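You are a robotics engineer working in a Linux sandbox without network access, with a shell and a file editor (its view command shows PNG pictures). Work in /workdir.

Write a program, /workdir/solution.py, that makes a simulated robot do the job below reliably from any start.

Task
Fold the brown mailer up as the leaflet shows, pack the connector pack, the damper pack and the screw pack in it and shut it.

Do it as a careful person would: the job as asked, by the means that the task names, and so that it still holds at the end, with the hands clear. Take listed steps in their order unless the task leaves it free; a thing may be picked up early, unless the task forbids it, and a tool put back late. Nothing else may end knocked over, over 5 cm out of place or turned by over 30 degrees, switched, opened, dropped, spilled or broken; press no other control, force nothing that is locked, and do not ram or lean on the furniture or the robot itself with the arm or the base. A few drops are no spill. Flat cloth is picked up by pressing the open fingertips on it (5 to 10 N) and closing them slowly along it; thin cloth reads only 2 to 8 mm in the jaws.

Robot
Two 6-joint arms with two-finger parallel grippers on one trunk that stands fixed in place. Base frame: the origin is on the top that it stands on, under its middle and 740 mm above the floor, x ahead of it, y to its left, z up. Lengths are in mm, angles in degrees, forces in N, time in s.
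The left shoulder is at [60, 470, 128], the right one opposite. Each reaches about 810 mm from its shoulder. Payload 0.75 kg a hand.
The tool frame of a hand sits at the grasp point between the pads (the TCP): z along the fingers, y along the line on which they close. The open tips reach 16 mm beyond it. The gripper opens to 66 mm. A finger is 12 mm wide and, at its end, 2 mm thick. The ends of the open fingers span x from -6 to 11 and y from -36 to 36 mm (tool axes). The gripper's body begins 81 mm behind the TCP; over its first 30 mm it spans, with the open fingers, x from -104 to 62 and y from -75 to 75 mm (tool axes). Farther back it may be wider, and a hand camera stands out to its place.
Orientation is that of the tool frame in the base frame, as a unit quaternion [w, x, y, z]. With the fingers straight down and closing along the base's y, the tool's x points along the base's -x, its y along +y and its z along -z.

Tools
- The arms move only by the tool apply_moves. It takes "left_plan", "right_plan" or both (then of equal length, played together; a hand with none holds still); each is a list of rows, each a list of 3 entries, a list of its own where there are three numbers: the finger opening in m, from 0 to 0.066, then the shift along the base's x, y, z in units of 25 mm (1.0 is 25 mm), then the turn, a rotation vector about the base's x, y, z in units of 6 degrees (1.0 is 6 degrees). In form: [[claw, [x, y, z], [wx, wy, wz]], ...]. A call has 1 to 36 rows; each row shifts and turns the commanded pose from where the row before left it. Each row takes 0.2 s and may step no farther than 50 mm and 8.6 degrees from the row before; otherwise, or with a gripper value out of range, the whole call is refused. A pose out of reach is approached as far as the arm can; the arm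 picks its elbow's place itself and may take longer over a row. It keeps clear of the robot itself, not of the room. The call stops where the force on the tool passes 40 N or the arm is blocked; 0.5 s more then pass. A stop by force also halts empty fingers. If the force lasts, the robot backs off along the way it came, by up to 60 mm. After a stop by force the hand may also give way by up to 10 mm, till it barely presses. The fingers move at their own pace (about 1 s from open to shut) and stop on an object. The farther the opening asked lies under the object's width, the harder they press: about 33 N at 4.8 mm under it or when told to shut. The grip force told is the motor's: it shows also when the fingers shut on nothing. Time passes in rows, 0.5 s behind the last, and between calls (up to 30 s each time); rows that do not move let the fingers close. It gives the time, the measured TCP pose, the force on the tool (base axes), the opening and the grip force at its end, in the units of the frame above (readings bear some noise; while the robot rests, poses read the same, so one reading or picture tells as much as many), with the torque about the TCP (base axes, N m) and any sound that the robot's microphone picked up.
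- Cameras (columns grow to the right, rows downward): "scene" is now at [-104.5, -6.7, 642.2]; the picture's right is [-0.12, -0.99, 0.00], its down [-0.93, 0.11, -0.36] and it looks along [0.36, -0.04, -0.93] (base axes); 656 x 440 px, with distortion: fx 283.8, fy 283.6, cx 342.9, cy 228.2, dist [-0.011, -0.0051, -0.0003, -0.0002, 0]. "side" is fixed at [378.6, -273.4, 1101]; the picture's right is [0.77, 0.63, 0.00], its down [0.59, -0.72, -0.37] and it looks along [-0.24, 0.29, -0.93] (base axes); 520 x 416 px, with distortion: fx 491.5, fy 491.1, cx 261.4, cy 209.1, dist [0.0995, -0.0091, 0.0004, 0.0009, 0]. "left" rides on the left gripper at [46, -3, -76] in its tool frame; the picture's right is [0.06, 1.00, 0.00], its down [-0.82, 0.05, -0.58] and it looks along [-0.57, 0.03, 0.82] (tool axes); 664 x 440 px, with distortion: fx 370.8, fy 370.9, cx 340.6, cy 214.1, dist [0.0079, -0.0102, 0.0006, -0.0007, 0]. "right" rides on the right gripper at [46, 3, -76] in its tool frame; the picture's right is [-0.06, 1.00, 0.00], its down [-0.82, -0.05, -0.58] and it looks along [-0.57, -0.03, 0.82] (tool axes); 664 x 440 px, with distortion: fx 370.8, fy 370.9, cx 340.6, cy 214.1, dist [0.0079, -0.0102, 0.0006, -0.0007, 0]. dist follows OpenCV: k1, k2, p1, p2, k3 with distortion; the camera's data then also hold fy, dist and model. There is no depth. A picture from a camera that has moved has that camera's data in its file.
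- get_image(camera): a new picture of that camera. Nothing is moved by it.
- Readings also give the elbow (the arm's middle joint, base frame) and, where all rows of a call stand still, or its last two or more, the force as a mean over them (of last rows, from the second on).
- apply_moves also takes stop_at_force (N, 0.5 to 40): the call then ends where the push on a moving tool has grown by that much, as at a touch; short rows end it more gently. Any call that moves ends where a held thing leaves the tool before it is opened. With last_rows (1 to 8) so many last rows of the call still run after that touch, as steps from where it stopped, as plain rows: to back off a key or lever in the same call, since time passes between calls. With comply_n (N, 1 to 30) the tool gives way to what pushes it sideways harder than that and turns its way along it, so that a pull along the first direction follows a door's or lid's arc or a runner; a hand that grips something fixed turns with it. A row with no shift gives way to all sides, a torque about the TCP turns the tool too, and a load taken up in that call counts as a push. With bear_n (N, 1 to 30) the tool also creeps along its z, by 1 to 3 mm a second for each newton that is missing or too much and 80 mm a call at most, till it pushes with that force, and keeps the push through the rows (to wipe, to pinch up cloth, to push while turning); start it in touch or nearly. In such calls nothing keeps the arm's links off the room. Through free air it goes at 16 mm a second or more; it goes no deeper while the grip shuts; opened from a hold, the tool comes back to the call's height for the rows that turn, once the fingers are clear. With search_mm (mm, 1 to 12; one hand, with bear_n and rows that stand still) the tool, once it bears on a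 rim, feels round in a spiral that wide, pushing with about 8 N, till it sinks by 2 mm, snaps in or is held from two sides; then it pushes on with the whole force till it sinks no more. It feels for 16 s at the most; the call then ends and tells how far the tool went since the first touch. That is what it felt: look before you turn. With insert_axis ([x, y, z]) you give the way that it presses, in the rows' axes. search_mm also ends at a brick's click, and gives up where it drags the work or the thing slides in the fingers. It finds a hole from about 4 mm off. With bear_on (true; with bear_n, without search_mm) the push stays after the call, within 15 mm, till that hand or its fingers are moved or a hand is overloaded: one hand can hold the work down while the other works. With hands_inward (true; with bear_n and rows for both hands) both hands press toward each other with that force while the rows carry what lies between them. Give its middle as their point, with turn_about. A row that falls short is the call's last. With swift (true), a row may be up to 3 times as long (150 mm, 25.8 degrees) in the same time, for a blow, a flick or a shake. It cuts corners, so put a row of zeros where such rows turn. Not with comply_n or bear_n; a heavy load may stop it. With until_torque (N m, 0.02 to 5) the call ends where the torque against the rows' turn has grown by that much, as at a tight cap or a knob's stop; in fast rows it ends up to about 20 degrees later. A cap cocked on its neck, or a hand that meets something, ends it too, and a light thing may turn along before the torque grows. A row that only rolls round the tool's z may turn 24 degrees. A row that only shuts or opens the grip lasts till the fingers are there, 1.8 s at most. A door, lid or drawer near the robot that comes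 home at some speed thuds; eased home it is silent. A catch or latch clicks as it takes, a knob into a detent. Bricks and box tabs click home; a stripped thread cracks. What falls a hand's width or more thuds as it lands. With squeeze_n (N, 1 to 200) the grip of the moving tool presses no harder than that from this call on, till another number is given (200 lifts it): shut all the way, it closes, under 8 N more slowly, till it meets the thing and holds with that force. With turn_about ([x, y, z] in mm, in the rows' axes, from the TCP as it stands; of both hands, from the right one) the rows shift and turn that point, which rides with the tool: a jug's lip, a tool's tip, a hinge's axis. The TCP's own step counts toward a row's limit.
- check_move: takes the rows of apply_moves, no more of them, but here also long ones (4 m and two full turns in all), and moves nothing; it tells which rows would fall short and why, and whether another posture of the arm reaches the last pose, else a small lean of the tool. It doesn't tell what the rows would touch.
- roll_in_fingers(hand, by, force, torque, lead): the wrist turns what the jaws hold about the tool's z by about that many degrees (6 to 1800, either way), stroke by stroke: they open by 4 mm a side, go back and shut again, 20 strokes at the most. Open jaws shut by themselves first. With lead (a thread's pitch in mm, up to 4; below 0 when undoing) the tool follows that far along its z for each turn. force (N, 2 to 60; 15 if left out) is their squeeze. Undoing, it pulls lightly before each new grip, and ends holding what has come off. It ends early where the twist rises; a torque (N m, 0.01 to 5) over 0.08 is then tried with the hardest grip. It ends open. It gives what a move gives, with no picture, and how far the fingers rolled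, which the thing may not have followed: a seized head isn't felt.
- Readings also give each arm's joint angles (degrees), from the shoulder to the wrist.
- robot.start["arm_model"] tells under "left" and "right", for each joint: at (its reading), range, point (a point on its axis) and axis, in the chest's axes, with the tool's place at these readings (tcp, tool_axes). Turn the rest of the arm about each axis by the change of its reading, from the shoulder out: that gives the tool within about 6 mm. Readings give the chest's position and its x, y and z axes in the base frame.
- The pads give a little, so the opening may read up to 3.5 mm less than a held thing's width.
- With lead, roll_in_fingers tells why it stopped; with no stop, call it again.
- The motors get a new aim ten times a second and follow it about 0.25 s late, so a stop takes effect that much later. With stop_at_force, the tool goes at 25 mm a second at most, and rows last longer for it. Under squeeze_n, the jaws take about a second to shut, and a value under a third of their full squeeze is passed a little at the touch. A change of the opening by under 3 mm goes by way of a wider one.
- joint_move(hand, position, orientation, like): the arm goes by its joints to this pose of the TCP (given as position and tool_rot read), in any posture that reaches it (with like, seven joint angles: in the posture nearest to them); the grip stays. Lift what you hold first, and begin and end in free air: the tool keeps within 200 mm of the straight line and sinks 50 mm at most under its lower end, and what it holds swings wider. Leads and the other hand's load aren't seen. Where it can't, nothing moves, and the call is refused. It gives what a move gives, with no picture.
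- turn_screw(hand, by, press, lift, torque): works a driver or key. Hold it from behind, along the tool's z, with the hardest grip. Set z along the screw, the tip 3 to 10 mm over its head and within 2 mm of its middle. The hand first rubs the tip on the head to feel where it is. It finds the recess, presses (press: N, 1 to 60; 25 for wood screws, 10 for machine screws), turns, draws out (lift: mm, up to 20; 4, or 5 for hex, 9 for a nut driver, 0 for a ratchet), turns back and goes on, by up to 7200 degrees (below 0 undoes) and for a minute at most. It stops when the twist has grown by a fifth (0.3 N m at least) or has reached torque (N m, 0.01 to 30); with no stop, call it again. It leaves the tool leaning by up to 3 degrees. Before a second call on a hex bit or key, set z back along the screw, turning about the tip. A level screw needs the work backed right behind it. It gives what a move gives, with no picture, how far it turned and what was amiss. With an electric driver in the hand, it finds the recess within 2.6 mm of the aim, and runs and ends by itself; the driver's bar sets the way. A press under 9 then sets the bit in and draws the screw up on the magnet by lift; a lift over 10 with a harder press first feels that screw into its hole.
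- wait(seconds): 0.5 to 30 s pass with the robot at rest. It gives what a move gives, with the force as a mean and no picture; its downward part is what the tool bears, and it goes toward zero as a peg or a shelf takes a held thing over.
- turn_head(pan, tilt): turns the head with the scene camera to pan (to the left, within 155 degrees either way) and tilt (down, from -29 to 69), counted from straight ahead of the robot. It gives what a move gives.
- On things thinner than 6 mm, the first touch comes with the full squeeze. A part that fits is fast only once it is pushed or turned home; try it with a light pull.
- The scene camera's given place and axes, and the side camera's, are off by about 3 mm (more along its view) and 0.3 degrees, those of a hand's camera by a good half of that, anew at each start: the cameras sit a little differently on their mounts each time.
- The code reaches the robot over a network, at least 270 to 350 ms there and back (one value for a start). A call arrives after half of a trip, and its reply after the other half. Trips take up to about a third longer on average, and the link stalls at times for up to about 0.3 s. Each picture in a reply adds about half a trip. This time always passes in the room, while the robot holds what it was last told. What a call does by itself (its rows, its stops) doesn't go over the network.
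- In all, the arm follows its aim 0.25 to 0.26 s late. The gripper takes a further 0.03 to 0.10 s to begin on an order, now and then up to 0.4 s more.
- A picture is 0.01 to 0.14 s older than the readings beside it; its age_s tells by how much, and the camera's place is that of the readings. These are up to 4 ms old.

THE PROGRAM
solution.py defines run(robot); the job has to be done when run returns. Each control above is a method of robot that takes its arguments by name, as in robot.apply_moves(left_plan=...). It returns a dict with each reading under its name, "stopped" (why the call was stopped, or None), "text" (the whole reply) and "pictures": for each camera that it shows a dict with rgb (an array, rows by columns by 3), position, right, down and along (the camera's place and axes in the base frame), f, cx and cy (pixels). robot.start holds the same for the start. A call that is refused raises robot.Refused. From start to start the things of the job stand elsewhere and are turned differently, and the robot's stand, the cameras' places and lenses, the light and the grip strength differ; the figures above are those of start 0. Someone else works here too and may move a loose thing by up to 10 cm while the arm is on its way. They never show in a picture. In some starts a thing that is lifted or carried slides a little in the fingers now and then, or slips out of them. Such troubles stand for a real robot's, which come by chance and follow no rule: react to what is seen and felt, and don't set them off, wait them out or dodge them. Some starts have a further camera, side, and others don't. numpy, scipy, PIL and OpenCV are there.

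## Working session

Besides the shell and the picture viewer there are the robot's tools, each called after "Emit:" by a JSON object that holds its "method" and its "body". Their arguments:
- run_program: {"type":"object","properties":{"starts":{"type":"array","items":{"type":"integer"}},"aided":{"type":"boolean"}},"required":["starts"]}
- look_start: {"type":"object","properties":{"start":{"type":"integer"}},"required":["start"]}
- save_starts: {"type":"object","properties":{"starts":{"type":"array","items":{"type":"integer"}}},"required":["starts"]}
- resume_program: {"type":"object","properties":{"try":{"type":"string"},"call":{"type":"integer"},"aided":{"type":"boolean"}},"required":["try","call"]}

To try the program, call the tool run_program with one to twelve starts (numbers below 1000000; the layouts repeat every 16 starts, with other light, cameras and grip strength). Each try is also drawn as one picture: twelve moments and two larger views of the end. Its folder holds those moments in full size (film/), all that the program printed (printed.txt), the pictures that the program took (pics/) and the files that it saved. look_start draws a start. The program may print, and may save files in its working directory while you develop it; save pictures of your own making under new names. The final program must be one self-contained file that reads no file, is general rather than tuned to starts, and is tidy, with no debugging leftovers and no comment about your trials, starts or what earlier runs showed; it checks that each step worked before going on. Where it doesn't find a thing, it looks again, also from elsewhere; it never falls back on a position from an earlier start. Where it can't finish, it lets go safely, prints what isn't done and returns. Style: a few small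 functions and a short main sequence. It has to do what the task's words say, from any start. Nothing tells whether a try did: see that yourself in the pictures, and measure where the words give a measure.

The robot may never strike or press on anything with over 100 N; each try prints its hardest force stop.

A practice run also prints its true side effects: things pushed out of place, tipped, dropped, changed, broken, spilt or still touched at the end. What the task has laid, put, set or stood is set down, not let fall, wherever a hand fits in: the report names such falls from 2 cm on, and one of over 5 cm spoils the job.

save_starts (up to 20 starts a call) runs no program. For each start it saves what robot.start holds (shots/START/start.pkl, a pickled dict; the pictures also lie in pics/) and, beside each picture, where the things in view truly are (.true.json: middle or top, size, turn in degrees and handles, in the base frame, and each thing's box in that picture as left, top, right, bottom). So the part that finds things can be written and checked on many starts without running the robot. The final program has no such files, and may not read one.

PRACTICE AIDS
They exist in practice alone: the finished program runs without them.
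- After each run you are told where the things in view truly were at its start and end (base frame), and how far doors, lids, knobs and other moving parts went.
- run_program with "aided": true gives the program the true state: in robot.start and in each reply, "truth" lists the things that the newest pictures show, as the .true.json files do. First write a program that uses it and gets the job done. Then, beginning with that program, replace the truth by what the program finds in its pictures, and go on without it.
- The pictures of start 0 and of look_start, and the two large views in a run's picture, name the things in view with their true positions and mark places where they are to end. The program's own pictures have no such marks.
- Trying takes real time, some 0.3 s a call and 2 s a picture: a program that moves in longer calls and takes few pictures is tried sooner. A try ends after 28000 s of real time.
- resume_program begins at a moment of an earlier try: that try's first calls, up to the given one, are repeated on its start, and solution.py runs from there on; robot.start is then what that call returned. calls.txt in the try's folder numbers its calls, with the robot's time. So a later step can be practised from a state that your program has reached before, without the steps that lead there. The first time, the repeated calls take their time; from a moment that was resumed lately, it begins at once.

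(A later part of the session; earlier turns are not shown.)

View /workdir/m0.png

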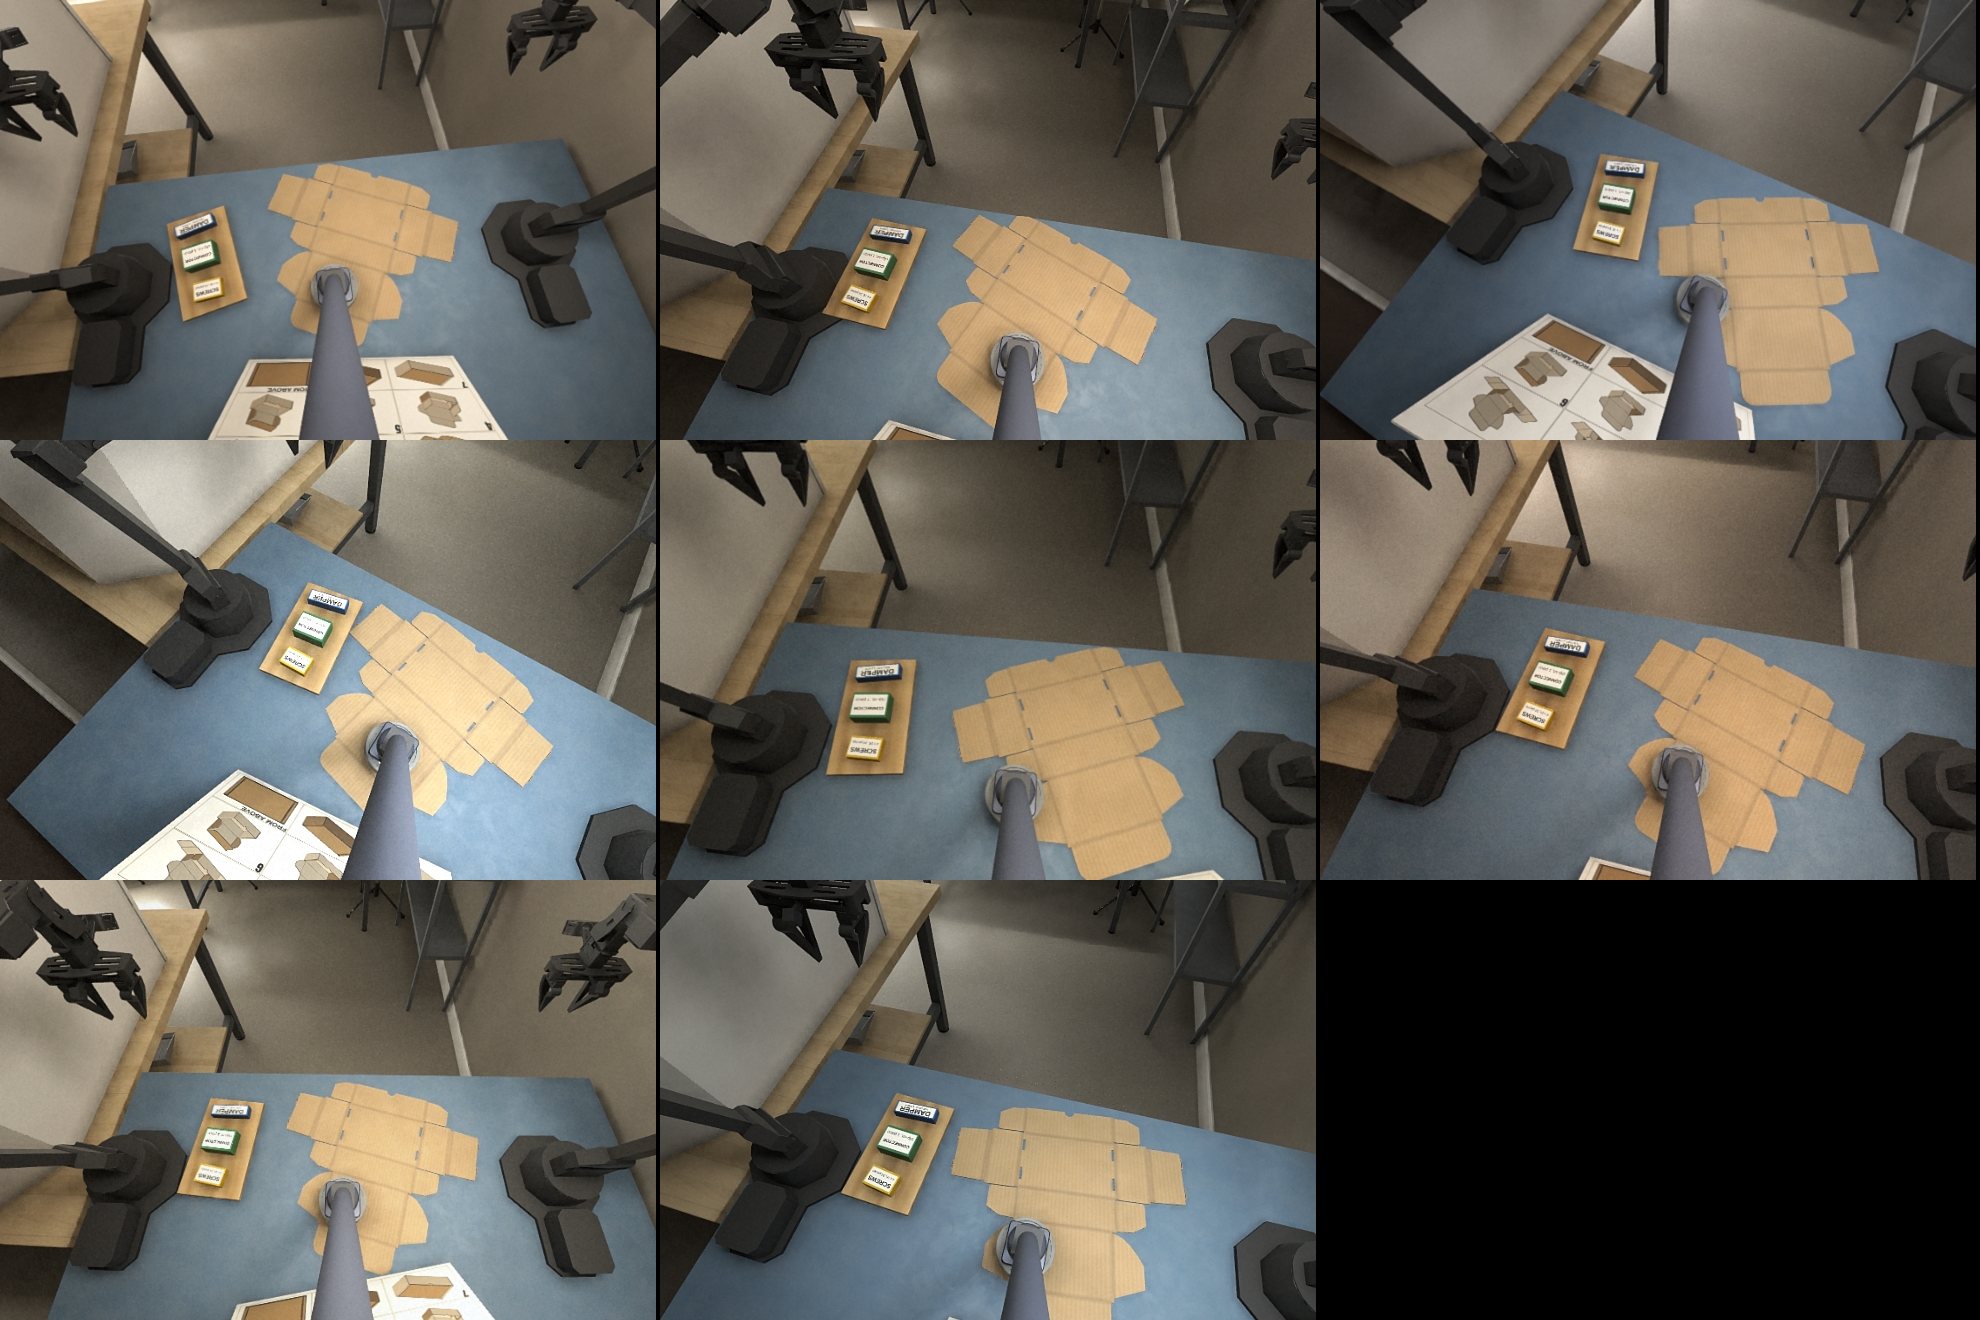

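```bash
cd /workdir; python3 -c "
import json,pickle,numpy as np
from PIL import Image
S=[pickle.load(open('shots/%d/start.pkl'%i,'rb')) for i in range(16)]
for s in S: print(s['pictures']['side']['position'],s['pictures']['side']['along'],s['pictures']['side']['f'],s['pictures']['side']['rgb'].shape, s['pictures']['left']['f'])
M=Image.new('RGB',(520*4,416*4))
for j in range(16):
    M.paste(Image.fromarray(S[j]['pictures']['side']['rgb']),((j%4)*520,(j//4)*416))
M.save('m0.png')
"
```

```text
[ 378.6 -273.4 1101. ] [-0.2352  0.2876 -0.9284] 491.5 (416, 520, 3) 370.8
[ 358.6 -210.8 1081.5] [-0.2117  0.2824 -0.9356] 471.6 (416, 520, 3) 370.8
[-204.5  827.3  336.6] [ 0.461  -0.8585 -0.2248] 451.1 (416, 520, 3) 370.8
[ 397.6   24.9 1085.3] [-0.2649  0.082  -0.9608] 480.8 (416, 520, 3) 370.8
[ 944.8 -532.6  335.9] [-0.8149  0.5323 -0.2294] 403.7 (416, 520, 3) 370.8
[ 193.1  -58.5 1146.7] [ 0.0018  0.0535 -0.9986] 316.4 (416, 520, 3) 370.8
[ 887.8 -565.8  435.8] [-0.7574  0.5676 -0.3227] 452.2 (416, 520, 3) 370.8
[-320.8  730.8  410.6] [ 0.5515 -0.7647 -0.3334] 428.4 (416, 520, 3) 370.8
[-358.6  728.5  319.9] [ 0.5954 -0.7757 -0.2092] 427.3 (416, 520, 3) 370.8
[-290.4  742.6  462.6] [ 0.532  -0.7627 -0.3678] 430.3 (416, 520, 3) 370.8
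[-288.4  721.5  537. ] [ 0.407  -0.7894 -0.4596] 546.6 (416, 520, 3) 370.8
[-238.7  786.7  523.5] [ 0.4444 -0.7696 -0.4585] 458.2 (416, 520, 3) 370.8
[1085.3  647.6  705.4] [-0.6922 -0.5541 -0.4625] 546.6 (416, 520, 3) 370.8
[-345.9 1134.9  657.4] [ 0.3734 -0.8379 -0.3982] 546.6 (416, 520, 3) 370.8
[1088.2  724.6  615.4] [-0.7376 -0.5493 -0.3928] 546.6 (416, 520, 3) 370.8
[1216.3  721.7  496.1] [-0.7773 -0.5644 -0.278 ] 546.6 (416, 520, 3) 370.8
```

View /workdir/m0.png

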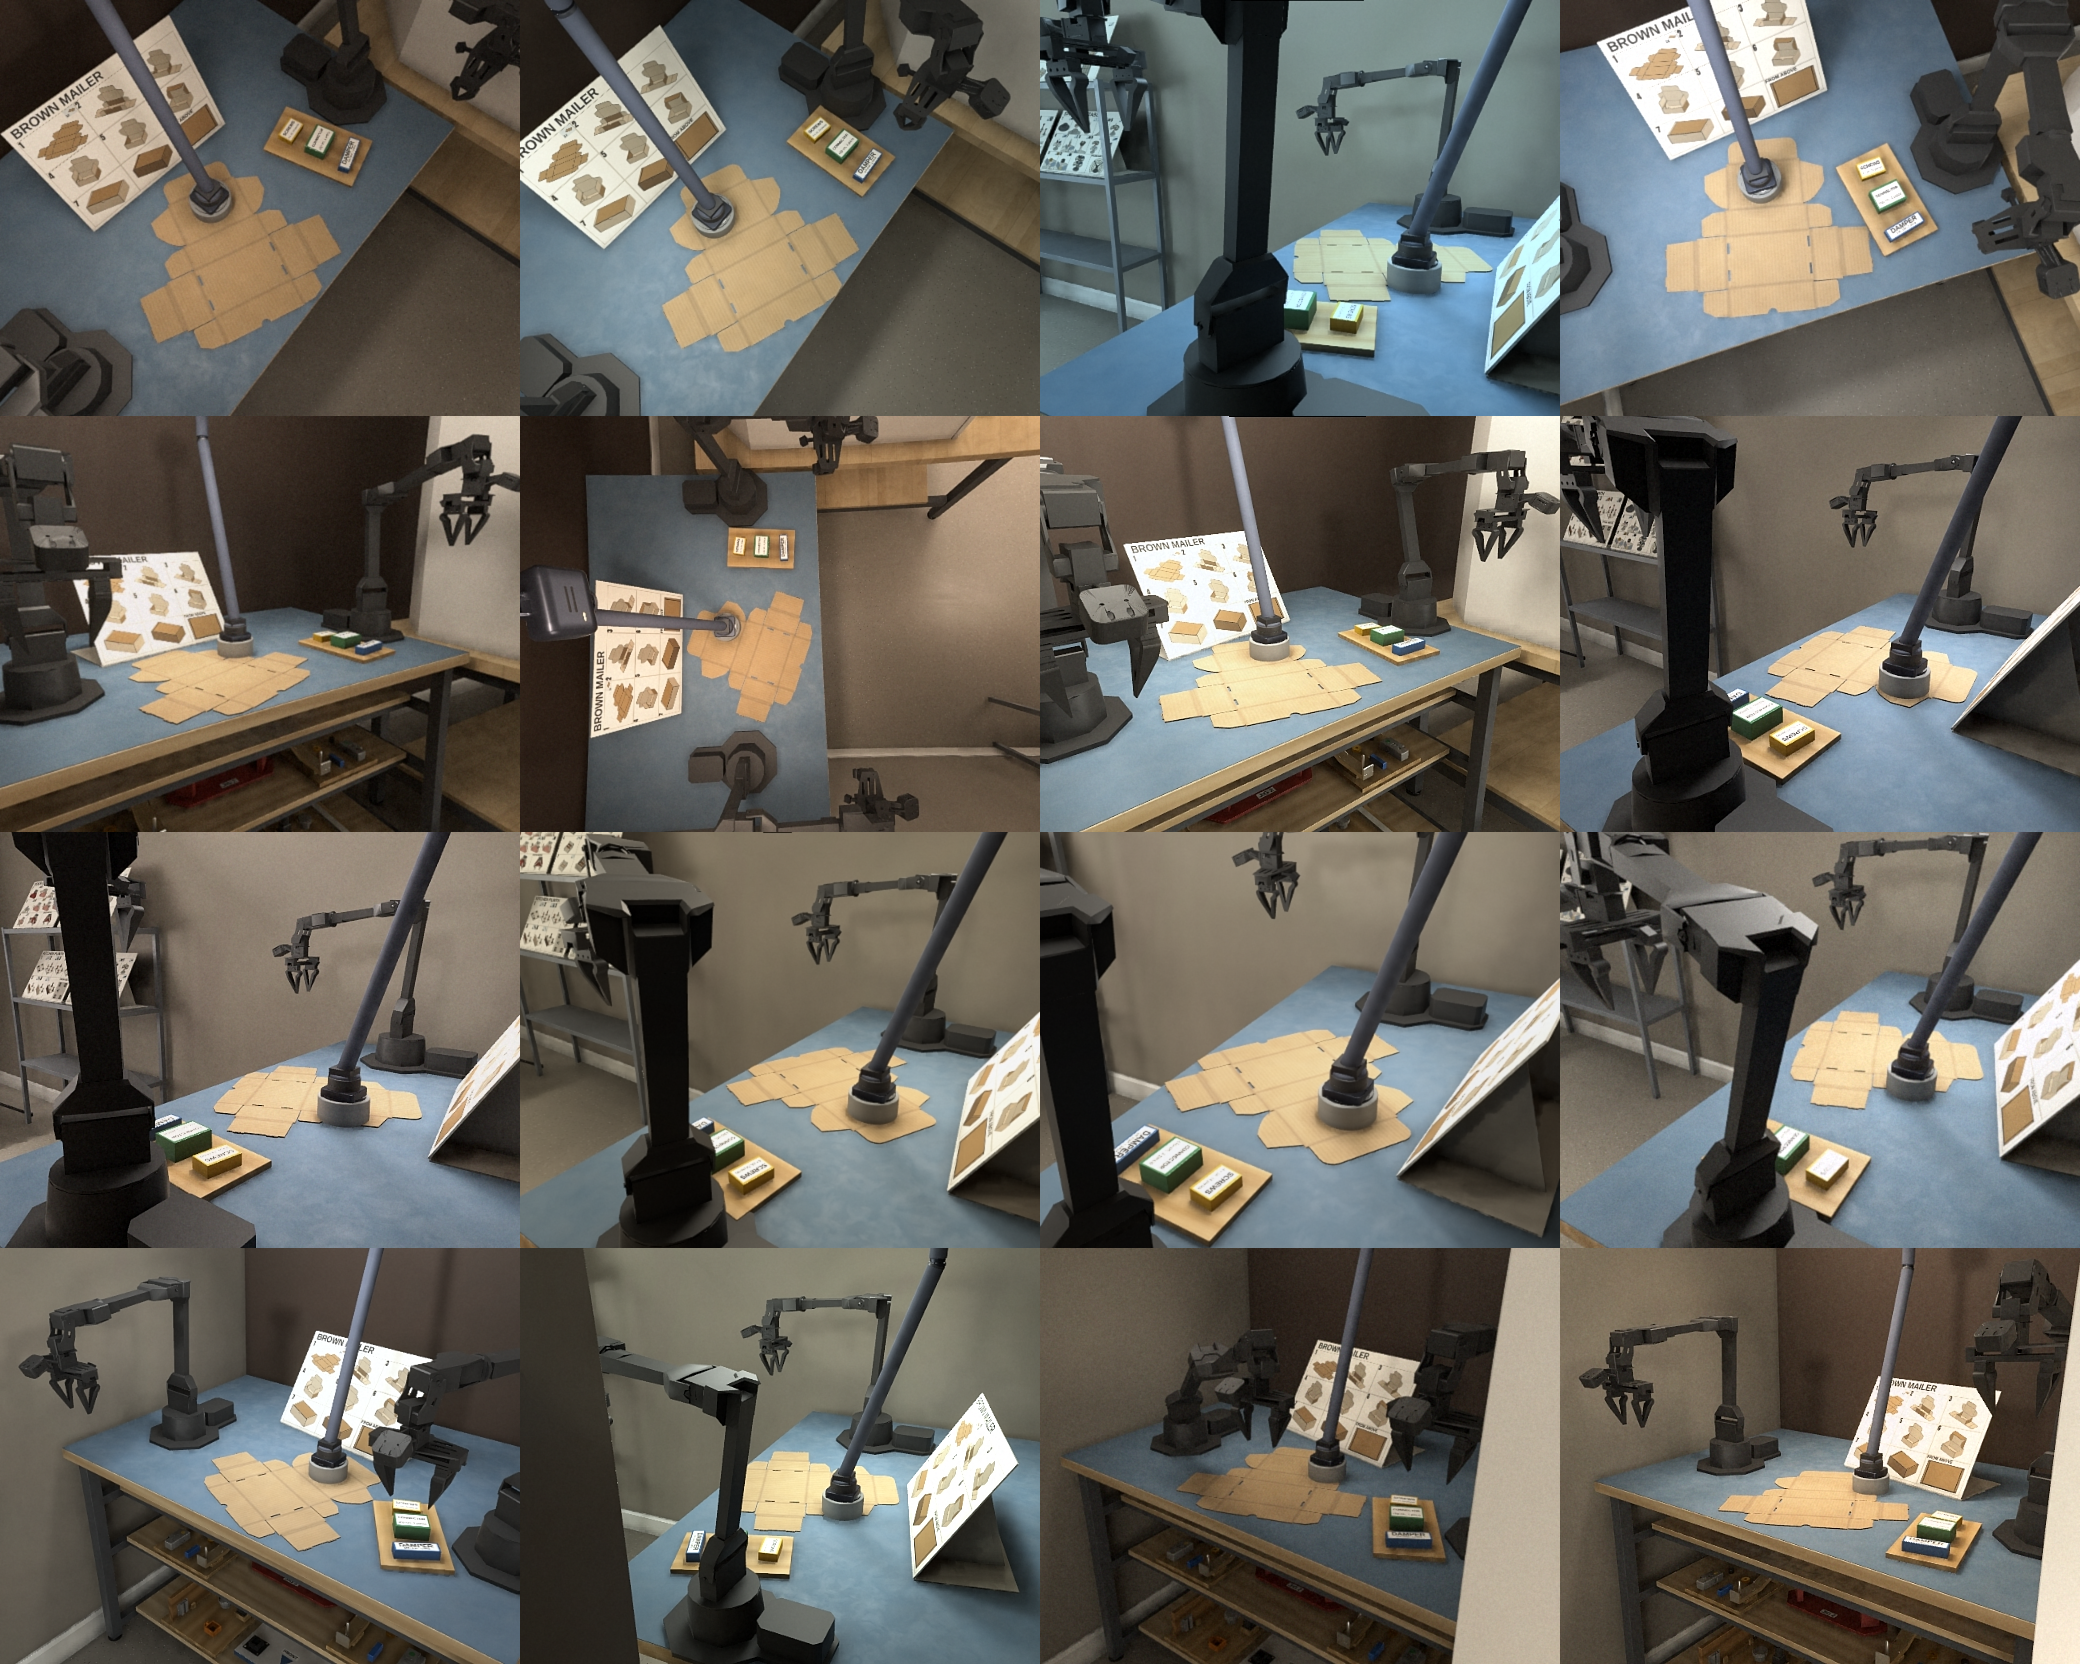

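```bash
mkdir -p /workdir/dev; cd /workdir; python3 -c "
import pkgutil
print([m.name for m in pkgutil.iter_modules() if 'site-packages' in str(m.module_finder)])"; which gcc g++ cc
cat > dev/lib0.py <<'EOF'
import numpy as np, json, pickle
from scipy.spatial.transform import Rotation as Rot
np.set_printoptions(precision=1, suppress=True, linewidth=200)

def unit(v):
    v = np.asarray(v, float)
    return v / np.linalg.norm(v)

def frame(z, x=None, y=None):
    z = unit(z)
    if x is None:
        x = np.cross(y, z)
    x = unit(np.asarray(x, float) - z * np.dot(x, z))
    return Rot.from_matrix(np.column_stack([x, np.cross(z, x), z]))

def quat(q):
    return Rot.from_quat([q[1], q[2], q[3], q[0]])

class Bot:
    def __init__(s, robot):
        s.r = robot
        s.last = robot.start
        s.cmd = {h: [s.pos(h), s.rot(h), s.last[h + '_finger_gap']] for h in ('left', 'right')}
    def pos(s, h): return np.array(s.last[h + '_position'], float)
    def rot(s, h): return quat(s.last[h + '_tool_rot'])
    def go(s, step=40, **kw):
        goals = {h: kw.pop(h) for h in ('left', 'right') if h in kw}
        n = 1
        for h, (p, R, g) in goals.items():
            c = s.cmd[h]
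            n = max(n, int(np.ceil(np.linalg.norm(p - c[0]) / step)), int(np.ceil(np.degrees((R * c[1].inv()).magnitude()) / 8)))
        plans = {}
        for h, (p, R, g) in goals.items():
            c = s.cmd[h]
            plans[h + '_plan'] = [[min(g, 66) / 1000, list((p - c[0]) / n / 25), list(np.degrees((R * c[1].inv()).as_rotvec()) / n / 6)]] * n
            s.cmd[h] = [np.array(p, float), R, g]
        for i in range(0, n, 36):
            s.last = s.r.apply_moves(**{k: v[i:i + 36] for k, v in plans.items()}, **kw)
            if s.last['stopped']: break
        for h in goals:
            print('t %.1f' % s.last['clock'], h, 'cmd', s.cmd[h][0], 'err', s.pos(h) - s.cmd[h][0], 'rot', np.degrees((s.rot(h) * s.cmd[h][1].inv()).as_rotvec()), 'F', s.last[h + '_wrist_force'], 'q', s.last[h + '_joint angles'], s.last['stopped'])
        return s.last
EOF
cat > dev/e1.py <<'EOF'
def run(robot):
    b = Bot(robot)
    print([m for m in dir(robot) if not m.startswith('_')])
    print(json.dumps(robot.start.get('truth'))[:3000])
    Rr = frame([0,0,-1], x=[0,-1,0]); Rl = frame([0,0,-1], x=[0,1,0])
    r = b.go(right=([200,-250,220], Rr, 66), left=([200,150,220], Rl, 66))
    print(r['text']); print(list(r.keys()), list(r['pictures']))
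    r = b.go(right=([200,-250,220], Rr, 66), left=([200,150,220], Rl, 66))
    r = b.go(right=([200,-250,220], Rr, 66), left=([200,150,220], Rl, 66))
    for c in ('left','right','side'):
        r = robot.get_image(camera=c)
        print(c, json.dumps(r.get('truth')))
    print(r['text'], list(r.keys()))
    r = b.go(right=([-20,-200,260], frame([-0.3,0.1,-1], x=[1,-0.3,0]), 66))
    r = robot.get_image(camera='right')
    r = robot.get_image(camera='side')
    r = b.go(left=([-20,120,260], frame([-0.3,-0.2,-1], x=[1,0.7,0]), 66))
    r = robot.get_image(camera='left')
    r = b.go(right=([100,-200,100], frame([-0.2,0.3,-1], x=[0.4,-1,0]), 66))
    r = robot.get_image(camera='right')
    print(json.dumps(r.get('truth')))
    r = robot.turn_head(pan=-10,tilt=65)
    print(r['text'], list(r['pictures']))
    r = robot.get_image(camera='scene')
EOF
cat dev/lib0.py dev/e1.py > solution.py
```

```text
['OpenGL', 'PIL', 'absl', 'etils', 'fsspec', 'glfw', 'importlib_resources', 'mujoco', 'numpy', 'scipy', 'typing_extensions', 'zipp']which: no gcc in (/usr/local/sbin:/usr/local/bin:/usr/sbin:/usr/bin:/sbin:/bin)
which: no g++ in (/usr/local/sbin:/usr/local/bin:/usr/sbin:/usr/bin:/sbin:/bin)
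which: no cc in (/usr/local/sbin:/usr/local/bin:/usr/sbin:/usr/bin:/sbin:/bin)
```

Emit:
{"method": "run_program", "body": {"starts": [6], "aided": true}}

```text
start 6: the program ran to its end; ended at 19 s after 15 calls; force stops 0; side effects: none; picture: runs/002_start6/film.png
truly, at the start (base frame, mm): brown mailer middle [165.0, -93.0, 2.0], turned 75.0 degrees; connector pack middle [130.0, 284.0, 28.0], turned 84.0 degrees; brown mailer inside top [161.0, -92.0, 3.0], turned 75.0 degrees; damper pack middle [209.0, 277.0, 23.0], turned 89.0 degrees; screw pack middle [52.0, 291.0, 22.0], turned 79.0 degrees; parts board middle [127.0, 284.0, 6.0], turned 85.0 degrees; brown mailer left front ear middle [219.0, -234.0, 2.0], turned to -0.0 degrees (shut 90.0, open 0.0); brown mailer left inner wall middle [112.0, -285.0, 2.0], turned to 0.0 degrees (shut 90.0, open 0.0); brown mailer left wall top middle [121.0, -252.0, 2.0], turned to 0.0 degrees (shut 90.0, open 0.0); brown mailer left outer wall middle [130.0, -219.0, 2.0], turned to -0.0 degrees (shut 90.0, open 0.0); brown mailer right inner wall middle [218.0, 99.0, 2.0], turned to 0.0 degrees (shut 90.0, open 0.0); brown mailer front wall middle [252.0, -117.0, 2.0], turned to 0.0 degrees (shut 90.0, open 0.0); brown mailer right wall top middle [209.0, 66.0, 2.0], turned to 0.0 degrees (shut 90.0, open 0.0)
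truly, at the end (base frame, mm): brown mailer middle [165.0, -93.0, 2.0], turned 75.0 degrees; connector pack middle [130.0, 284.0, 28.0], turned 84.0 degrees; brown mailer inside top [161.0, -92.0, 3.0], turned 75.0 degrees; damper pack middle [209.0, 277.0, 23.0], turned 89.0 degrees; screw pack middle [52.0, 291.0, 22.0], turned 79.0 degrees; brown mailer left outer wall middle [130.0, -219.0, 2.0], turned to -0.0 degrees (shut 90.0, open 0.0); brown mailer left wall top middle [121.0, -252.0, 2.0], turned to 0.0 degrees (shut 90.0, open 0.0); brown mailer left back ear middle [47.0, -186.0, 2.0], turned to 0.0 degrees (shut 90.0, open 0.0); brown mailer left inner wall middle [112.0, -285.0, 2.0], turned to 0.0 degrees (shut 90.0, open 0.0); brown mailer left front ear middle [219.0, -234.0, 2.0], turned to -0.0 degrees (shut 90.0, open 0.0); brown mailer back wall middle [78.0, -69.0, 2.0], turned to -0.0 degrees (shut 90.0, open 0.0); brown mailer left lid wing middle [-38.0, -152.0, 2.0], turned to 0.0 degrees (shut 90.0, open 0.0); brown mailer front wall middle [252.0, -117.0, 2.0], turned to 0.0 degrees (shut 90.0, open 0.0); brown mailer lid middle [-8.0, -45.0, 2.0], turned to -0.0 degrees (shut 90.0, open 0.0); brown mailer right lid wing middle [21.0, 61.0, 2.0], turned to 0.0 degrees (shut 90.0, open 0.0); brown mailer right back ear middle [111.0, 47.0, 2.0], turned to 0.0 degrees (shut 90.0, open 0.0)
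truly, parts that move: brown mailer left front ear turns from 90 (shut) to 0 (open) degrees: -0 at the start, -0 to -0 on the way, -0 at the end; brown mailer left inner wall turns from 90 (shut) to 0 (open) degrees: 0 at the start, 0 to 0 on the way, 0 at the end; brown mailer left wall top turns from 90 (shut) to 0 (open) degrees: 0 at the start, 0 to 0 on the way, 0 at the end; brown mailer left outer wall turns from 90 (shut) to 0 (open) degrees: -0 at the start, -0 to -0 on the way, -0 at the end; brown mailer right inner wall turns from 90 (shut) to 0 (open) degrees: 0 at the start, 0 to 0 on the way, 0 at the end; brown mailer front wall turns from 90 (shut) to 0 (open) degrees: 0 at the start, 0 to 0 on the way, 0 at the end; brown mailer right wall top turns from 90 (shut) to 0 (open) degrees: 0 at the start, 0 to 0 on the way, 0 at the end; brown mailer right outer wall turns from 90 (shut) to 0 (open) degrees: -0 at the start, -0 to -0 on the way, -0 at the end
oves": "turns", "axis": [-0.96, 0.27, 0.0], "pivot": [52.0, -160.0, 2.0], "now": 0.0, "shut_open": [90.0, 0.0]}, {"name": "brown mailer left inner wall", "centre": [112.0, -285.0, 2.0], "handles": [[106.0, -308.0, 2.0]], "moves": "turns", "axis": [-0.96, 0.27, 0.0], "pivot": [120.0, -255.0, 2.0], "now": 0.0, "shut_open": [90.0, 0.0]}, {"name": "brown mailer left front ear", "centre": [219.0, -234.0, 2.0], "handles": [[209.0, -253.0, 2.0]], "moves": "turns", "axis": [-0.96, 0.27, 0.0], "pivot": [228.0, -209.0, 2.0], "now": -0.0, "shut_open": [90.0, 0.0]}, {"name": "brown mailer back wall", "centre": [78.0, -69.0, 2.0], "moves": "turns", "axis": [0.27, 0.96, 0.0], "pivot": [108.0, -78.0, 2.0], "now": -0.0, "shut_open": [90.0, 0.0]}, {"name": "brown mailer left lid wing", "centre": [-38.0, -152.0, 2.0], "handles":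 [[-56.0, -170.0, 2.0]], "moves": "turns", "axis": [-0.96, 0.27, 0.0], "pivot": [-30.0, -130.0, 2.0], "now": 0.0, "shut_open": [90.0, 0.0]}, {"name": "brown mailer front wall", "centre": [252.0, -117.0, 2.0], "moves": "turns", "axis": [-0.27, -0.96, 0.0], "pivot": [222.0, -109.0, 2.0], "now": 0.0, "shut_open": [90.0, 0.0]}, {"name": "brown mailer lid", "centre": [-8.0, -45.0, 2.0], "moves": "turns", "axis": [0.27, 0.96, 0.0], "pivot": [47.0, -61.0, 2.0], "now": -0.0, "shut_open": [90.0, 0.0]}, {"name": "brown mailer right lid wing", "centre": [21.0, 61.0, 2.0], "handles": [[15.0, 86.0, 2.0]], "moves": "turns", "axis": [0.96, -0.27, 0.0], "pivot": [17.0, 38.0, 2.0], "now": 0.0, "shut_open": [90.0, 0.0]}, {"name": "brown mailer right back ear", "centre": [111.0, 47.0, 2.0], "handles": [[121.0, 66.0, 2.0]], "moves": "turns", "axis": [0.96, -0.27, 0.0], "pivot": [102.0, 22.0, 2.0], "now": 0.0, "shut_open": [90.0, 0.0]}]
clock: 17.9
left_position: [-16.9, 120.7, 256.6]
left_tool_rot: [0.04, 0.939, 0.299, -0.166]
left_wrist_force: [0.9, 2.0, -1.8]
left_wrist_torque: [0.05, -0.04, -0.01]
left_finger_gap: 65.9
left_finger_force: 0.1
left_joint angles: [93.6, -8.4, 0.0, 96.2, 16.2, 81.1, -52.1]
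left_elbow: [58.9, 455.1, 434.0]
right_position: [99.8, -202.3, 104.4]
right_tool_rot: [-0.067, 0.813, -0.555, -0.163]
right_wrist_force: [0.8, 1.6, 1.0]
right_wrist_torque: [-0.1, -0.02, 0.04]
right_finger_gap: 65.9
right_finger_force: 0.0
right_joint angles: [69.5, -19.1, 0.0, 136.8, 20.9, 51.9, -53.5]
right_elbow: [45.0, -509.0, 431.0]
chest position: [-0.0, -0.1, 128.0]
chest axes: [[1.0, 0.0, 0.0], [0.0, 1.0, 0.0], [0.0, 0.0, 1.0]]
head pan, tilt: [-9.9, 64.9] []
```

```bash
cd /workdir; ls runs runs/002_start6 runs/002_start6/*/; cut -c1-260 runs/002_start6/printed.txt | grep -v '^left_\|^right_\|^chest'; cat runs/002_start6/calls.txt | cut -c1-200; python3 -c "import cv2, mujoco; print(cv2.__version__, mujoco.__version__)"
```

```text
runs:
002_start6

runs/002_start6:
calls.txt
film
film.png
pics
printed.txt
solution.py

runs/002_start6/film/:
00_0s.png
01_0s.png
02_5s.png
03_5s.png
04_11s.png
05_11s.png
06_16s.png
07_16s.png
08_18s.png
09_18s.png
10_19s.png
11_19s.png

runs/002_start6/pics/:
000_left.json
000_left.png
000_right.json
000_right.png
000_scene.json
000_scene.png
000_side.json
000_side.png
005_left.json
005_left.png
006_right.json
006_right.png
007_side.json
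007_side.png
009_right.json
009_right.png
010_side.json
010_side.png
013_left.json
013_left.png
016_right.json
016_right.png
018_scene.json
018_scene.png
['Refused', 'start']
[{"name": "brown mailer", "centre": [165.0, -93.0, 2.0], "size": [196.0, 118.0, 3.0], "yaw": 75.0, "tilt": 0, "foot_top_z": [0.0, 3.0]}, {"name": "connector pack", "centre": [130.0, 284.0, 28.0], "size": [70.0, 52.0, 32.0], "yaw": 84.0, "tilt": 0, "foot_top_z"
t 3.2 left cmd [200. 150. 220.] err [-0.7  3.2 -1.5] rot [0.4 0.6 0.4] F [-0.9, 2.6, -0.3] q [66.0, -2.1, 0.0, 94.4, 0.4, 88.4, -23.6] None
t 3.2 right cmd [ 200. -250.  220.] err [ 0.9 -3.2  0.8] rot [ 0.2  0.5 -0.3] F [-1.2, -1.4, -1.2] q [56.6, -18.8, 0.0, 110.9, 0.5, 88.2, -33.1] None
clock: 3.2
left joints allow a turn about the tool's z of: [150.0, -200.0]
right joints allow a turn about the tool's z of: [200.0, -140.0]
head pan, tilt: [0.6, 63.3]
['stopped', 'text', 'clock', 'left_position', 'left_tool_rot', 'left_wrist_force', 'left_wrist_torque', 'left_finger_gap', 'left_finger_force', 'left_joint angles', 'left_elbow', 'right_position', 'right_tool_rot', 'right_wrist_force', 'right_wrist_torque', 'r
t 4.2 left cmd [200. 150. 220.] err [-0.5  2.7 -1.4] rot [0.3 0.6 0.4] F [-0.8, 2.0, -0.7] q [66.0, -2.0, 0.0, 94.3, 0.4, 88.4, -23.6] None
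t 4.2 right cmd [ 200. -250.  220.] err [ 0.6 -2.7  0.9] rot [ 0.1  0.6 -0.2] F [-2.1, -1.8, -1.1] q [56.7, -18.8, 0.0, 110.8, 0.5, 88.2, -33.1] None
t 5.2 left cmd [200. 150. 220.] err [-0.4  2.6 -1.3] rot [0.3 0.6 0.4] F [-0.6, 2.2, -1.7] q [66.0, -2.0, 0.0, 94.2, 0.4, 88.4, -23.6] None
t 5.2 right cmd [ 200. -250.  220.] err [ 0.8 -2.5  1.1] rot [ 0.2  0.5 -0.2] F [-0.3, -1.6, -1.0] q [56.7, -18.8, 0.0, 110.8, 0.5, 88.2, -33.1] None
left [{"name": "brown mailer", "centre": [165.0, -93.0, 2.0], "size": [196.0, 118.0, 3.0], "yaw": 75.0, "tilt": 0, "foot_top_z": [0.0, 3.0]}, {"name": "connector pack", "centre": [130.0, 284.0, 28.0], "size": [70.0, 52.0, 32.0], "yaw": 84.0, "tilt": 0, "foot_t
right [{"name": "brown mailer", "centre": [165.0, -93.0, 2.0], "size": [196.0, 118.0, 3.0], "yaw": 75.0, "tilt": 0, "foot_top_z": [0.0, 3.0]}, {"name": "connector pack", "centre": [130.0, 284.0, 28.0], "size": [70.0, 52.0, 32.0], "yaw": 84.0, "tilt": 0, "foot_
side [{"name": "brown mailer", "centre": [165.0, -93.0, 2.0], "size": [196.0, 118.0, 3.0], "yaw": 75.0, "tilt": 0, "foot_top_z": [0.0, 3.0]}, {"name": "connector pack", "centre": [130.0, 284.0, 28.0], "size": [70.0, 52.0, 32.0], "yaw": 84.0, "tilt": 0, "foot_t
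taken ['stopped', 'text', 'taken', 'truth', 'pictures']
t 9.7 right cmd [ -20. -200.  260.] err [ 2.4 -4.8 -0.7] rot [-0.9  0.4 -0.3] F [-0.2, -1.5, -1.2] q [94.5, -20.6, 0.0, 106.8, 16.4, 87.6, -68.2] None
t 13.1 left cmd [-20. 120. 260.] err [ 3.2  1.9 -4.7] rot [1.3 0.4 0.4] F [0.3, 1.8, -1.5] q [93.6, -8.4, 0.0, 96.5, 16.1, 81.1, -51.8] None
t 15.9 right cmd [ 100. -200.  100.] err [-0.4 -2.1  5. ] rot [0.6 0.  0.7] F [0.1, 1.1, 1.6] q [69.7, -19.1, 0.0, 136.6, 20.7, 52.1, -53.5] None
[{"name": "brown mailer", "centre": [165.0, -93.0, 2.0], "size": [196.0, 118.0, 3.0], "yaw": 75.0, "tilt": 0, "foot_top_z": [0.0, 3.0]}, {"name": "connector pack", "centre": [130.0, 284.0, 28.0], "size": [70.0, 52.0, 32.0], "yaw": 84.0, "tilt": 0, "foot_top_z"
clock: 17.9
head pan, tilt: [-9.9, 64.9] []
1 3.2 s apply_moves
2 4.2 s apply_moves
3 5.2 s apply_moves
4 5.6 s get_image
5 6.1 s get_image
6 6.6 s get_image
7 9.7 s apply_moves
8 10.0 s get_image
9 10.5 s get_image
10 13.1 s apply_moves
11 13.5 s get_image
12 15.9 s apply_moves
13 16.2 s get_image
14 17.9 s turn_head
15 18.2 s get_image
4.12.0 3.10.0
```

View /workdir/runs/002_start6/film.png

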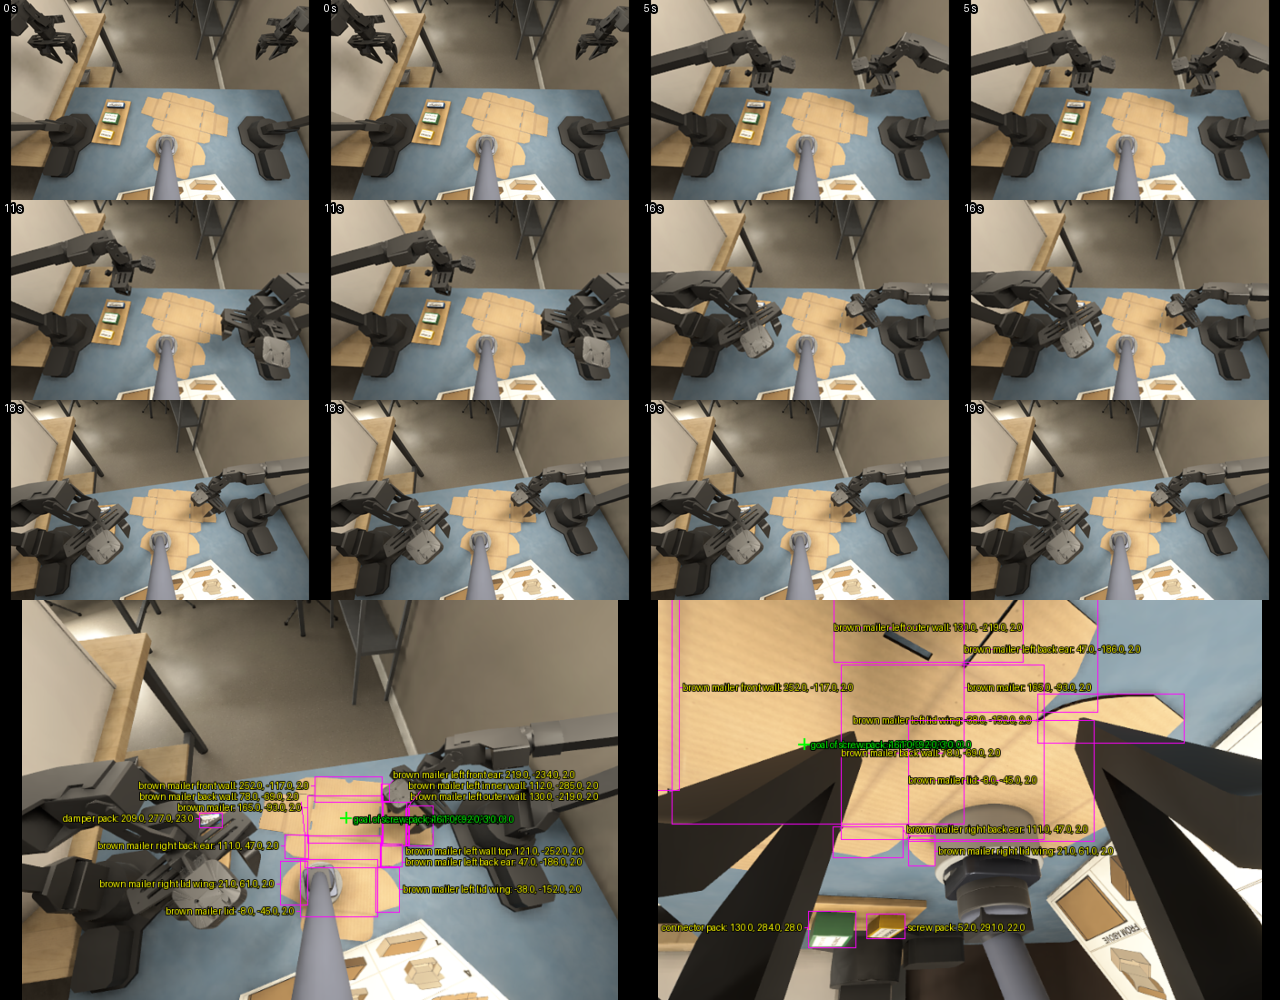

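```bash
cd /workdir; cat > dev/mont.py <<'EOF'
import sys, glob, os
from PIL import Image, ImageDraw
# usage: mont.py out cols scale files...  (file:r rotates 180, file@x0,y0,x1,y1 crops)
out, cols, sc = sys.argv[1], int(sys.argv[2]), float(sys.argv[3])
ims=[]
for f in sys.argv[4:]:
    rot=f.endswith(':r'); f=f[:-2] if rot else f
    crop=None
    if '@' in f: f,c=f.split('@'); crop=[int(v) for v in c.split(',')]
    im=Image.open(f).convert('RGB')
    if crop: im=im.crop(crop)
    if rot: im=im.rotate(180)
    im=im.resize((int(im.width*sc),int(im.height*sc)),Image.BICUBIC)
    ImageDraw.Draw(im).text((3,3),os.path.basename(f),fill=(255,255,0))
    ims.append(im)
w=max(i.width for i in ims);h=max(i.height for i in ims)
M=Image.new('RGB',(w*cols,h*((len(ims)+cols-1)//cols)))
for j,i in enumerate(ims): M.paste(i,((j%cols)*w,(j//cols)*h))
M.save(out)
EOF
P=runs/002_start6/pics; python3 dev/mont.py m0.png 2 1.3 $P/009_right.png:r $P/013_left.png:r $P/006_right.png:r $P/016_right.png:r
```

```text
(no output)
```

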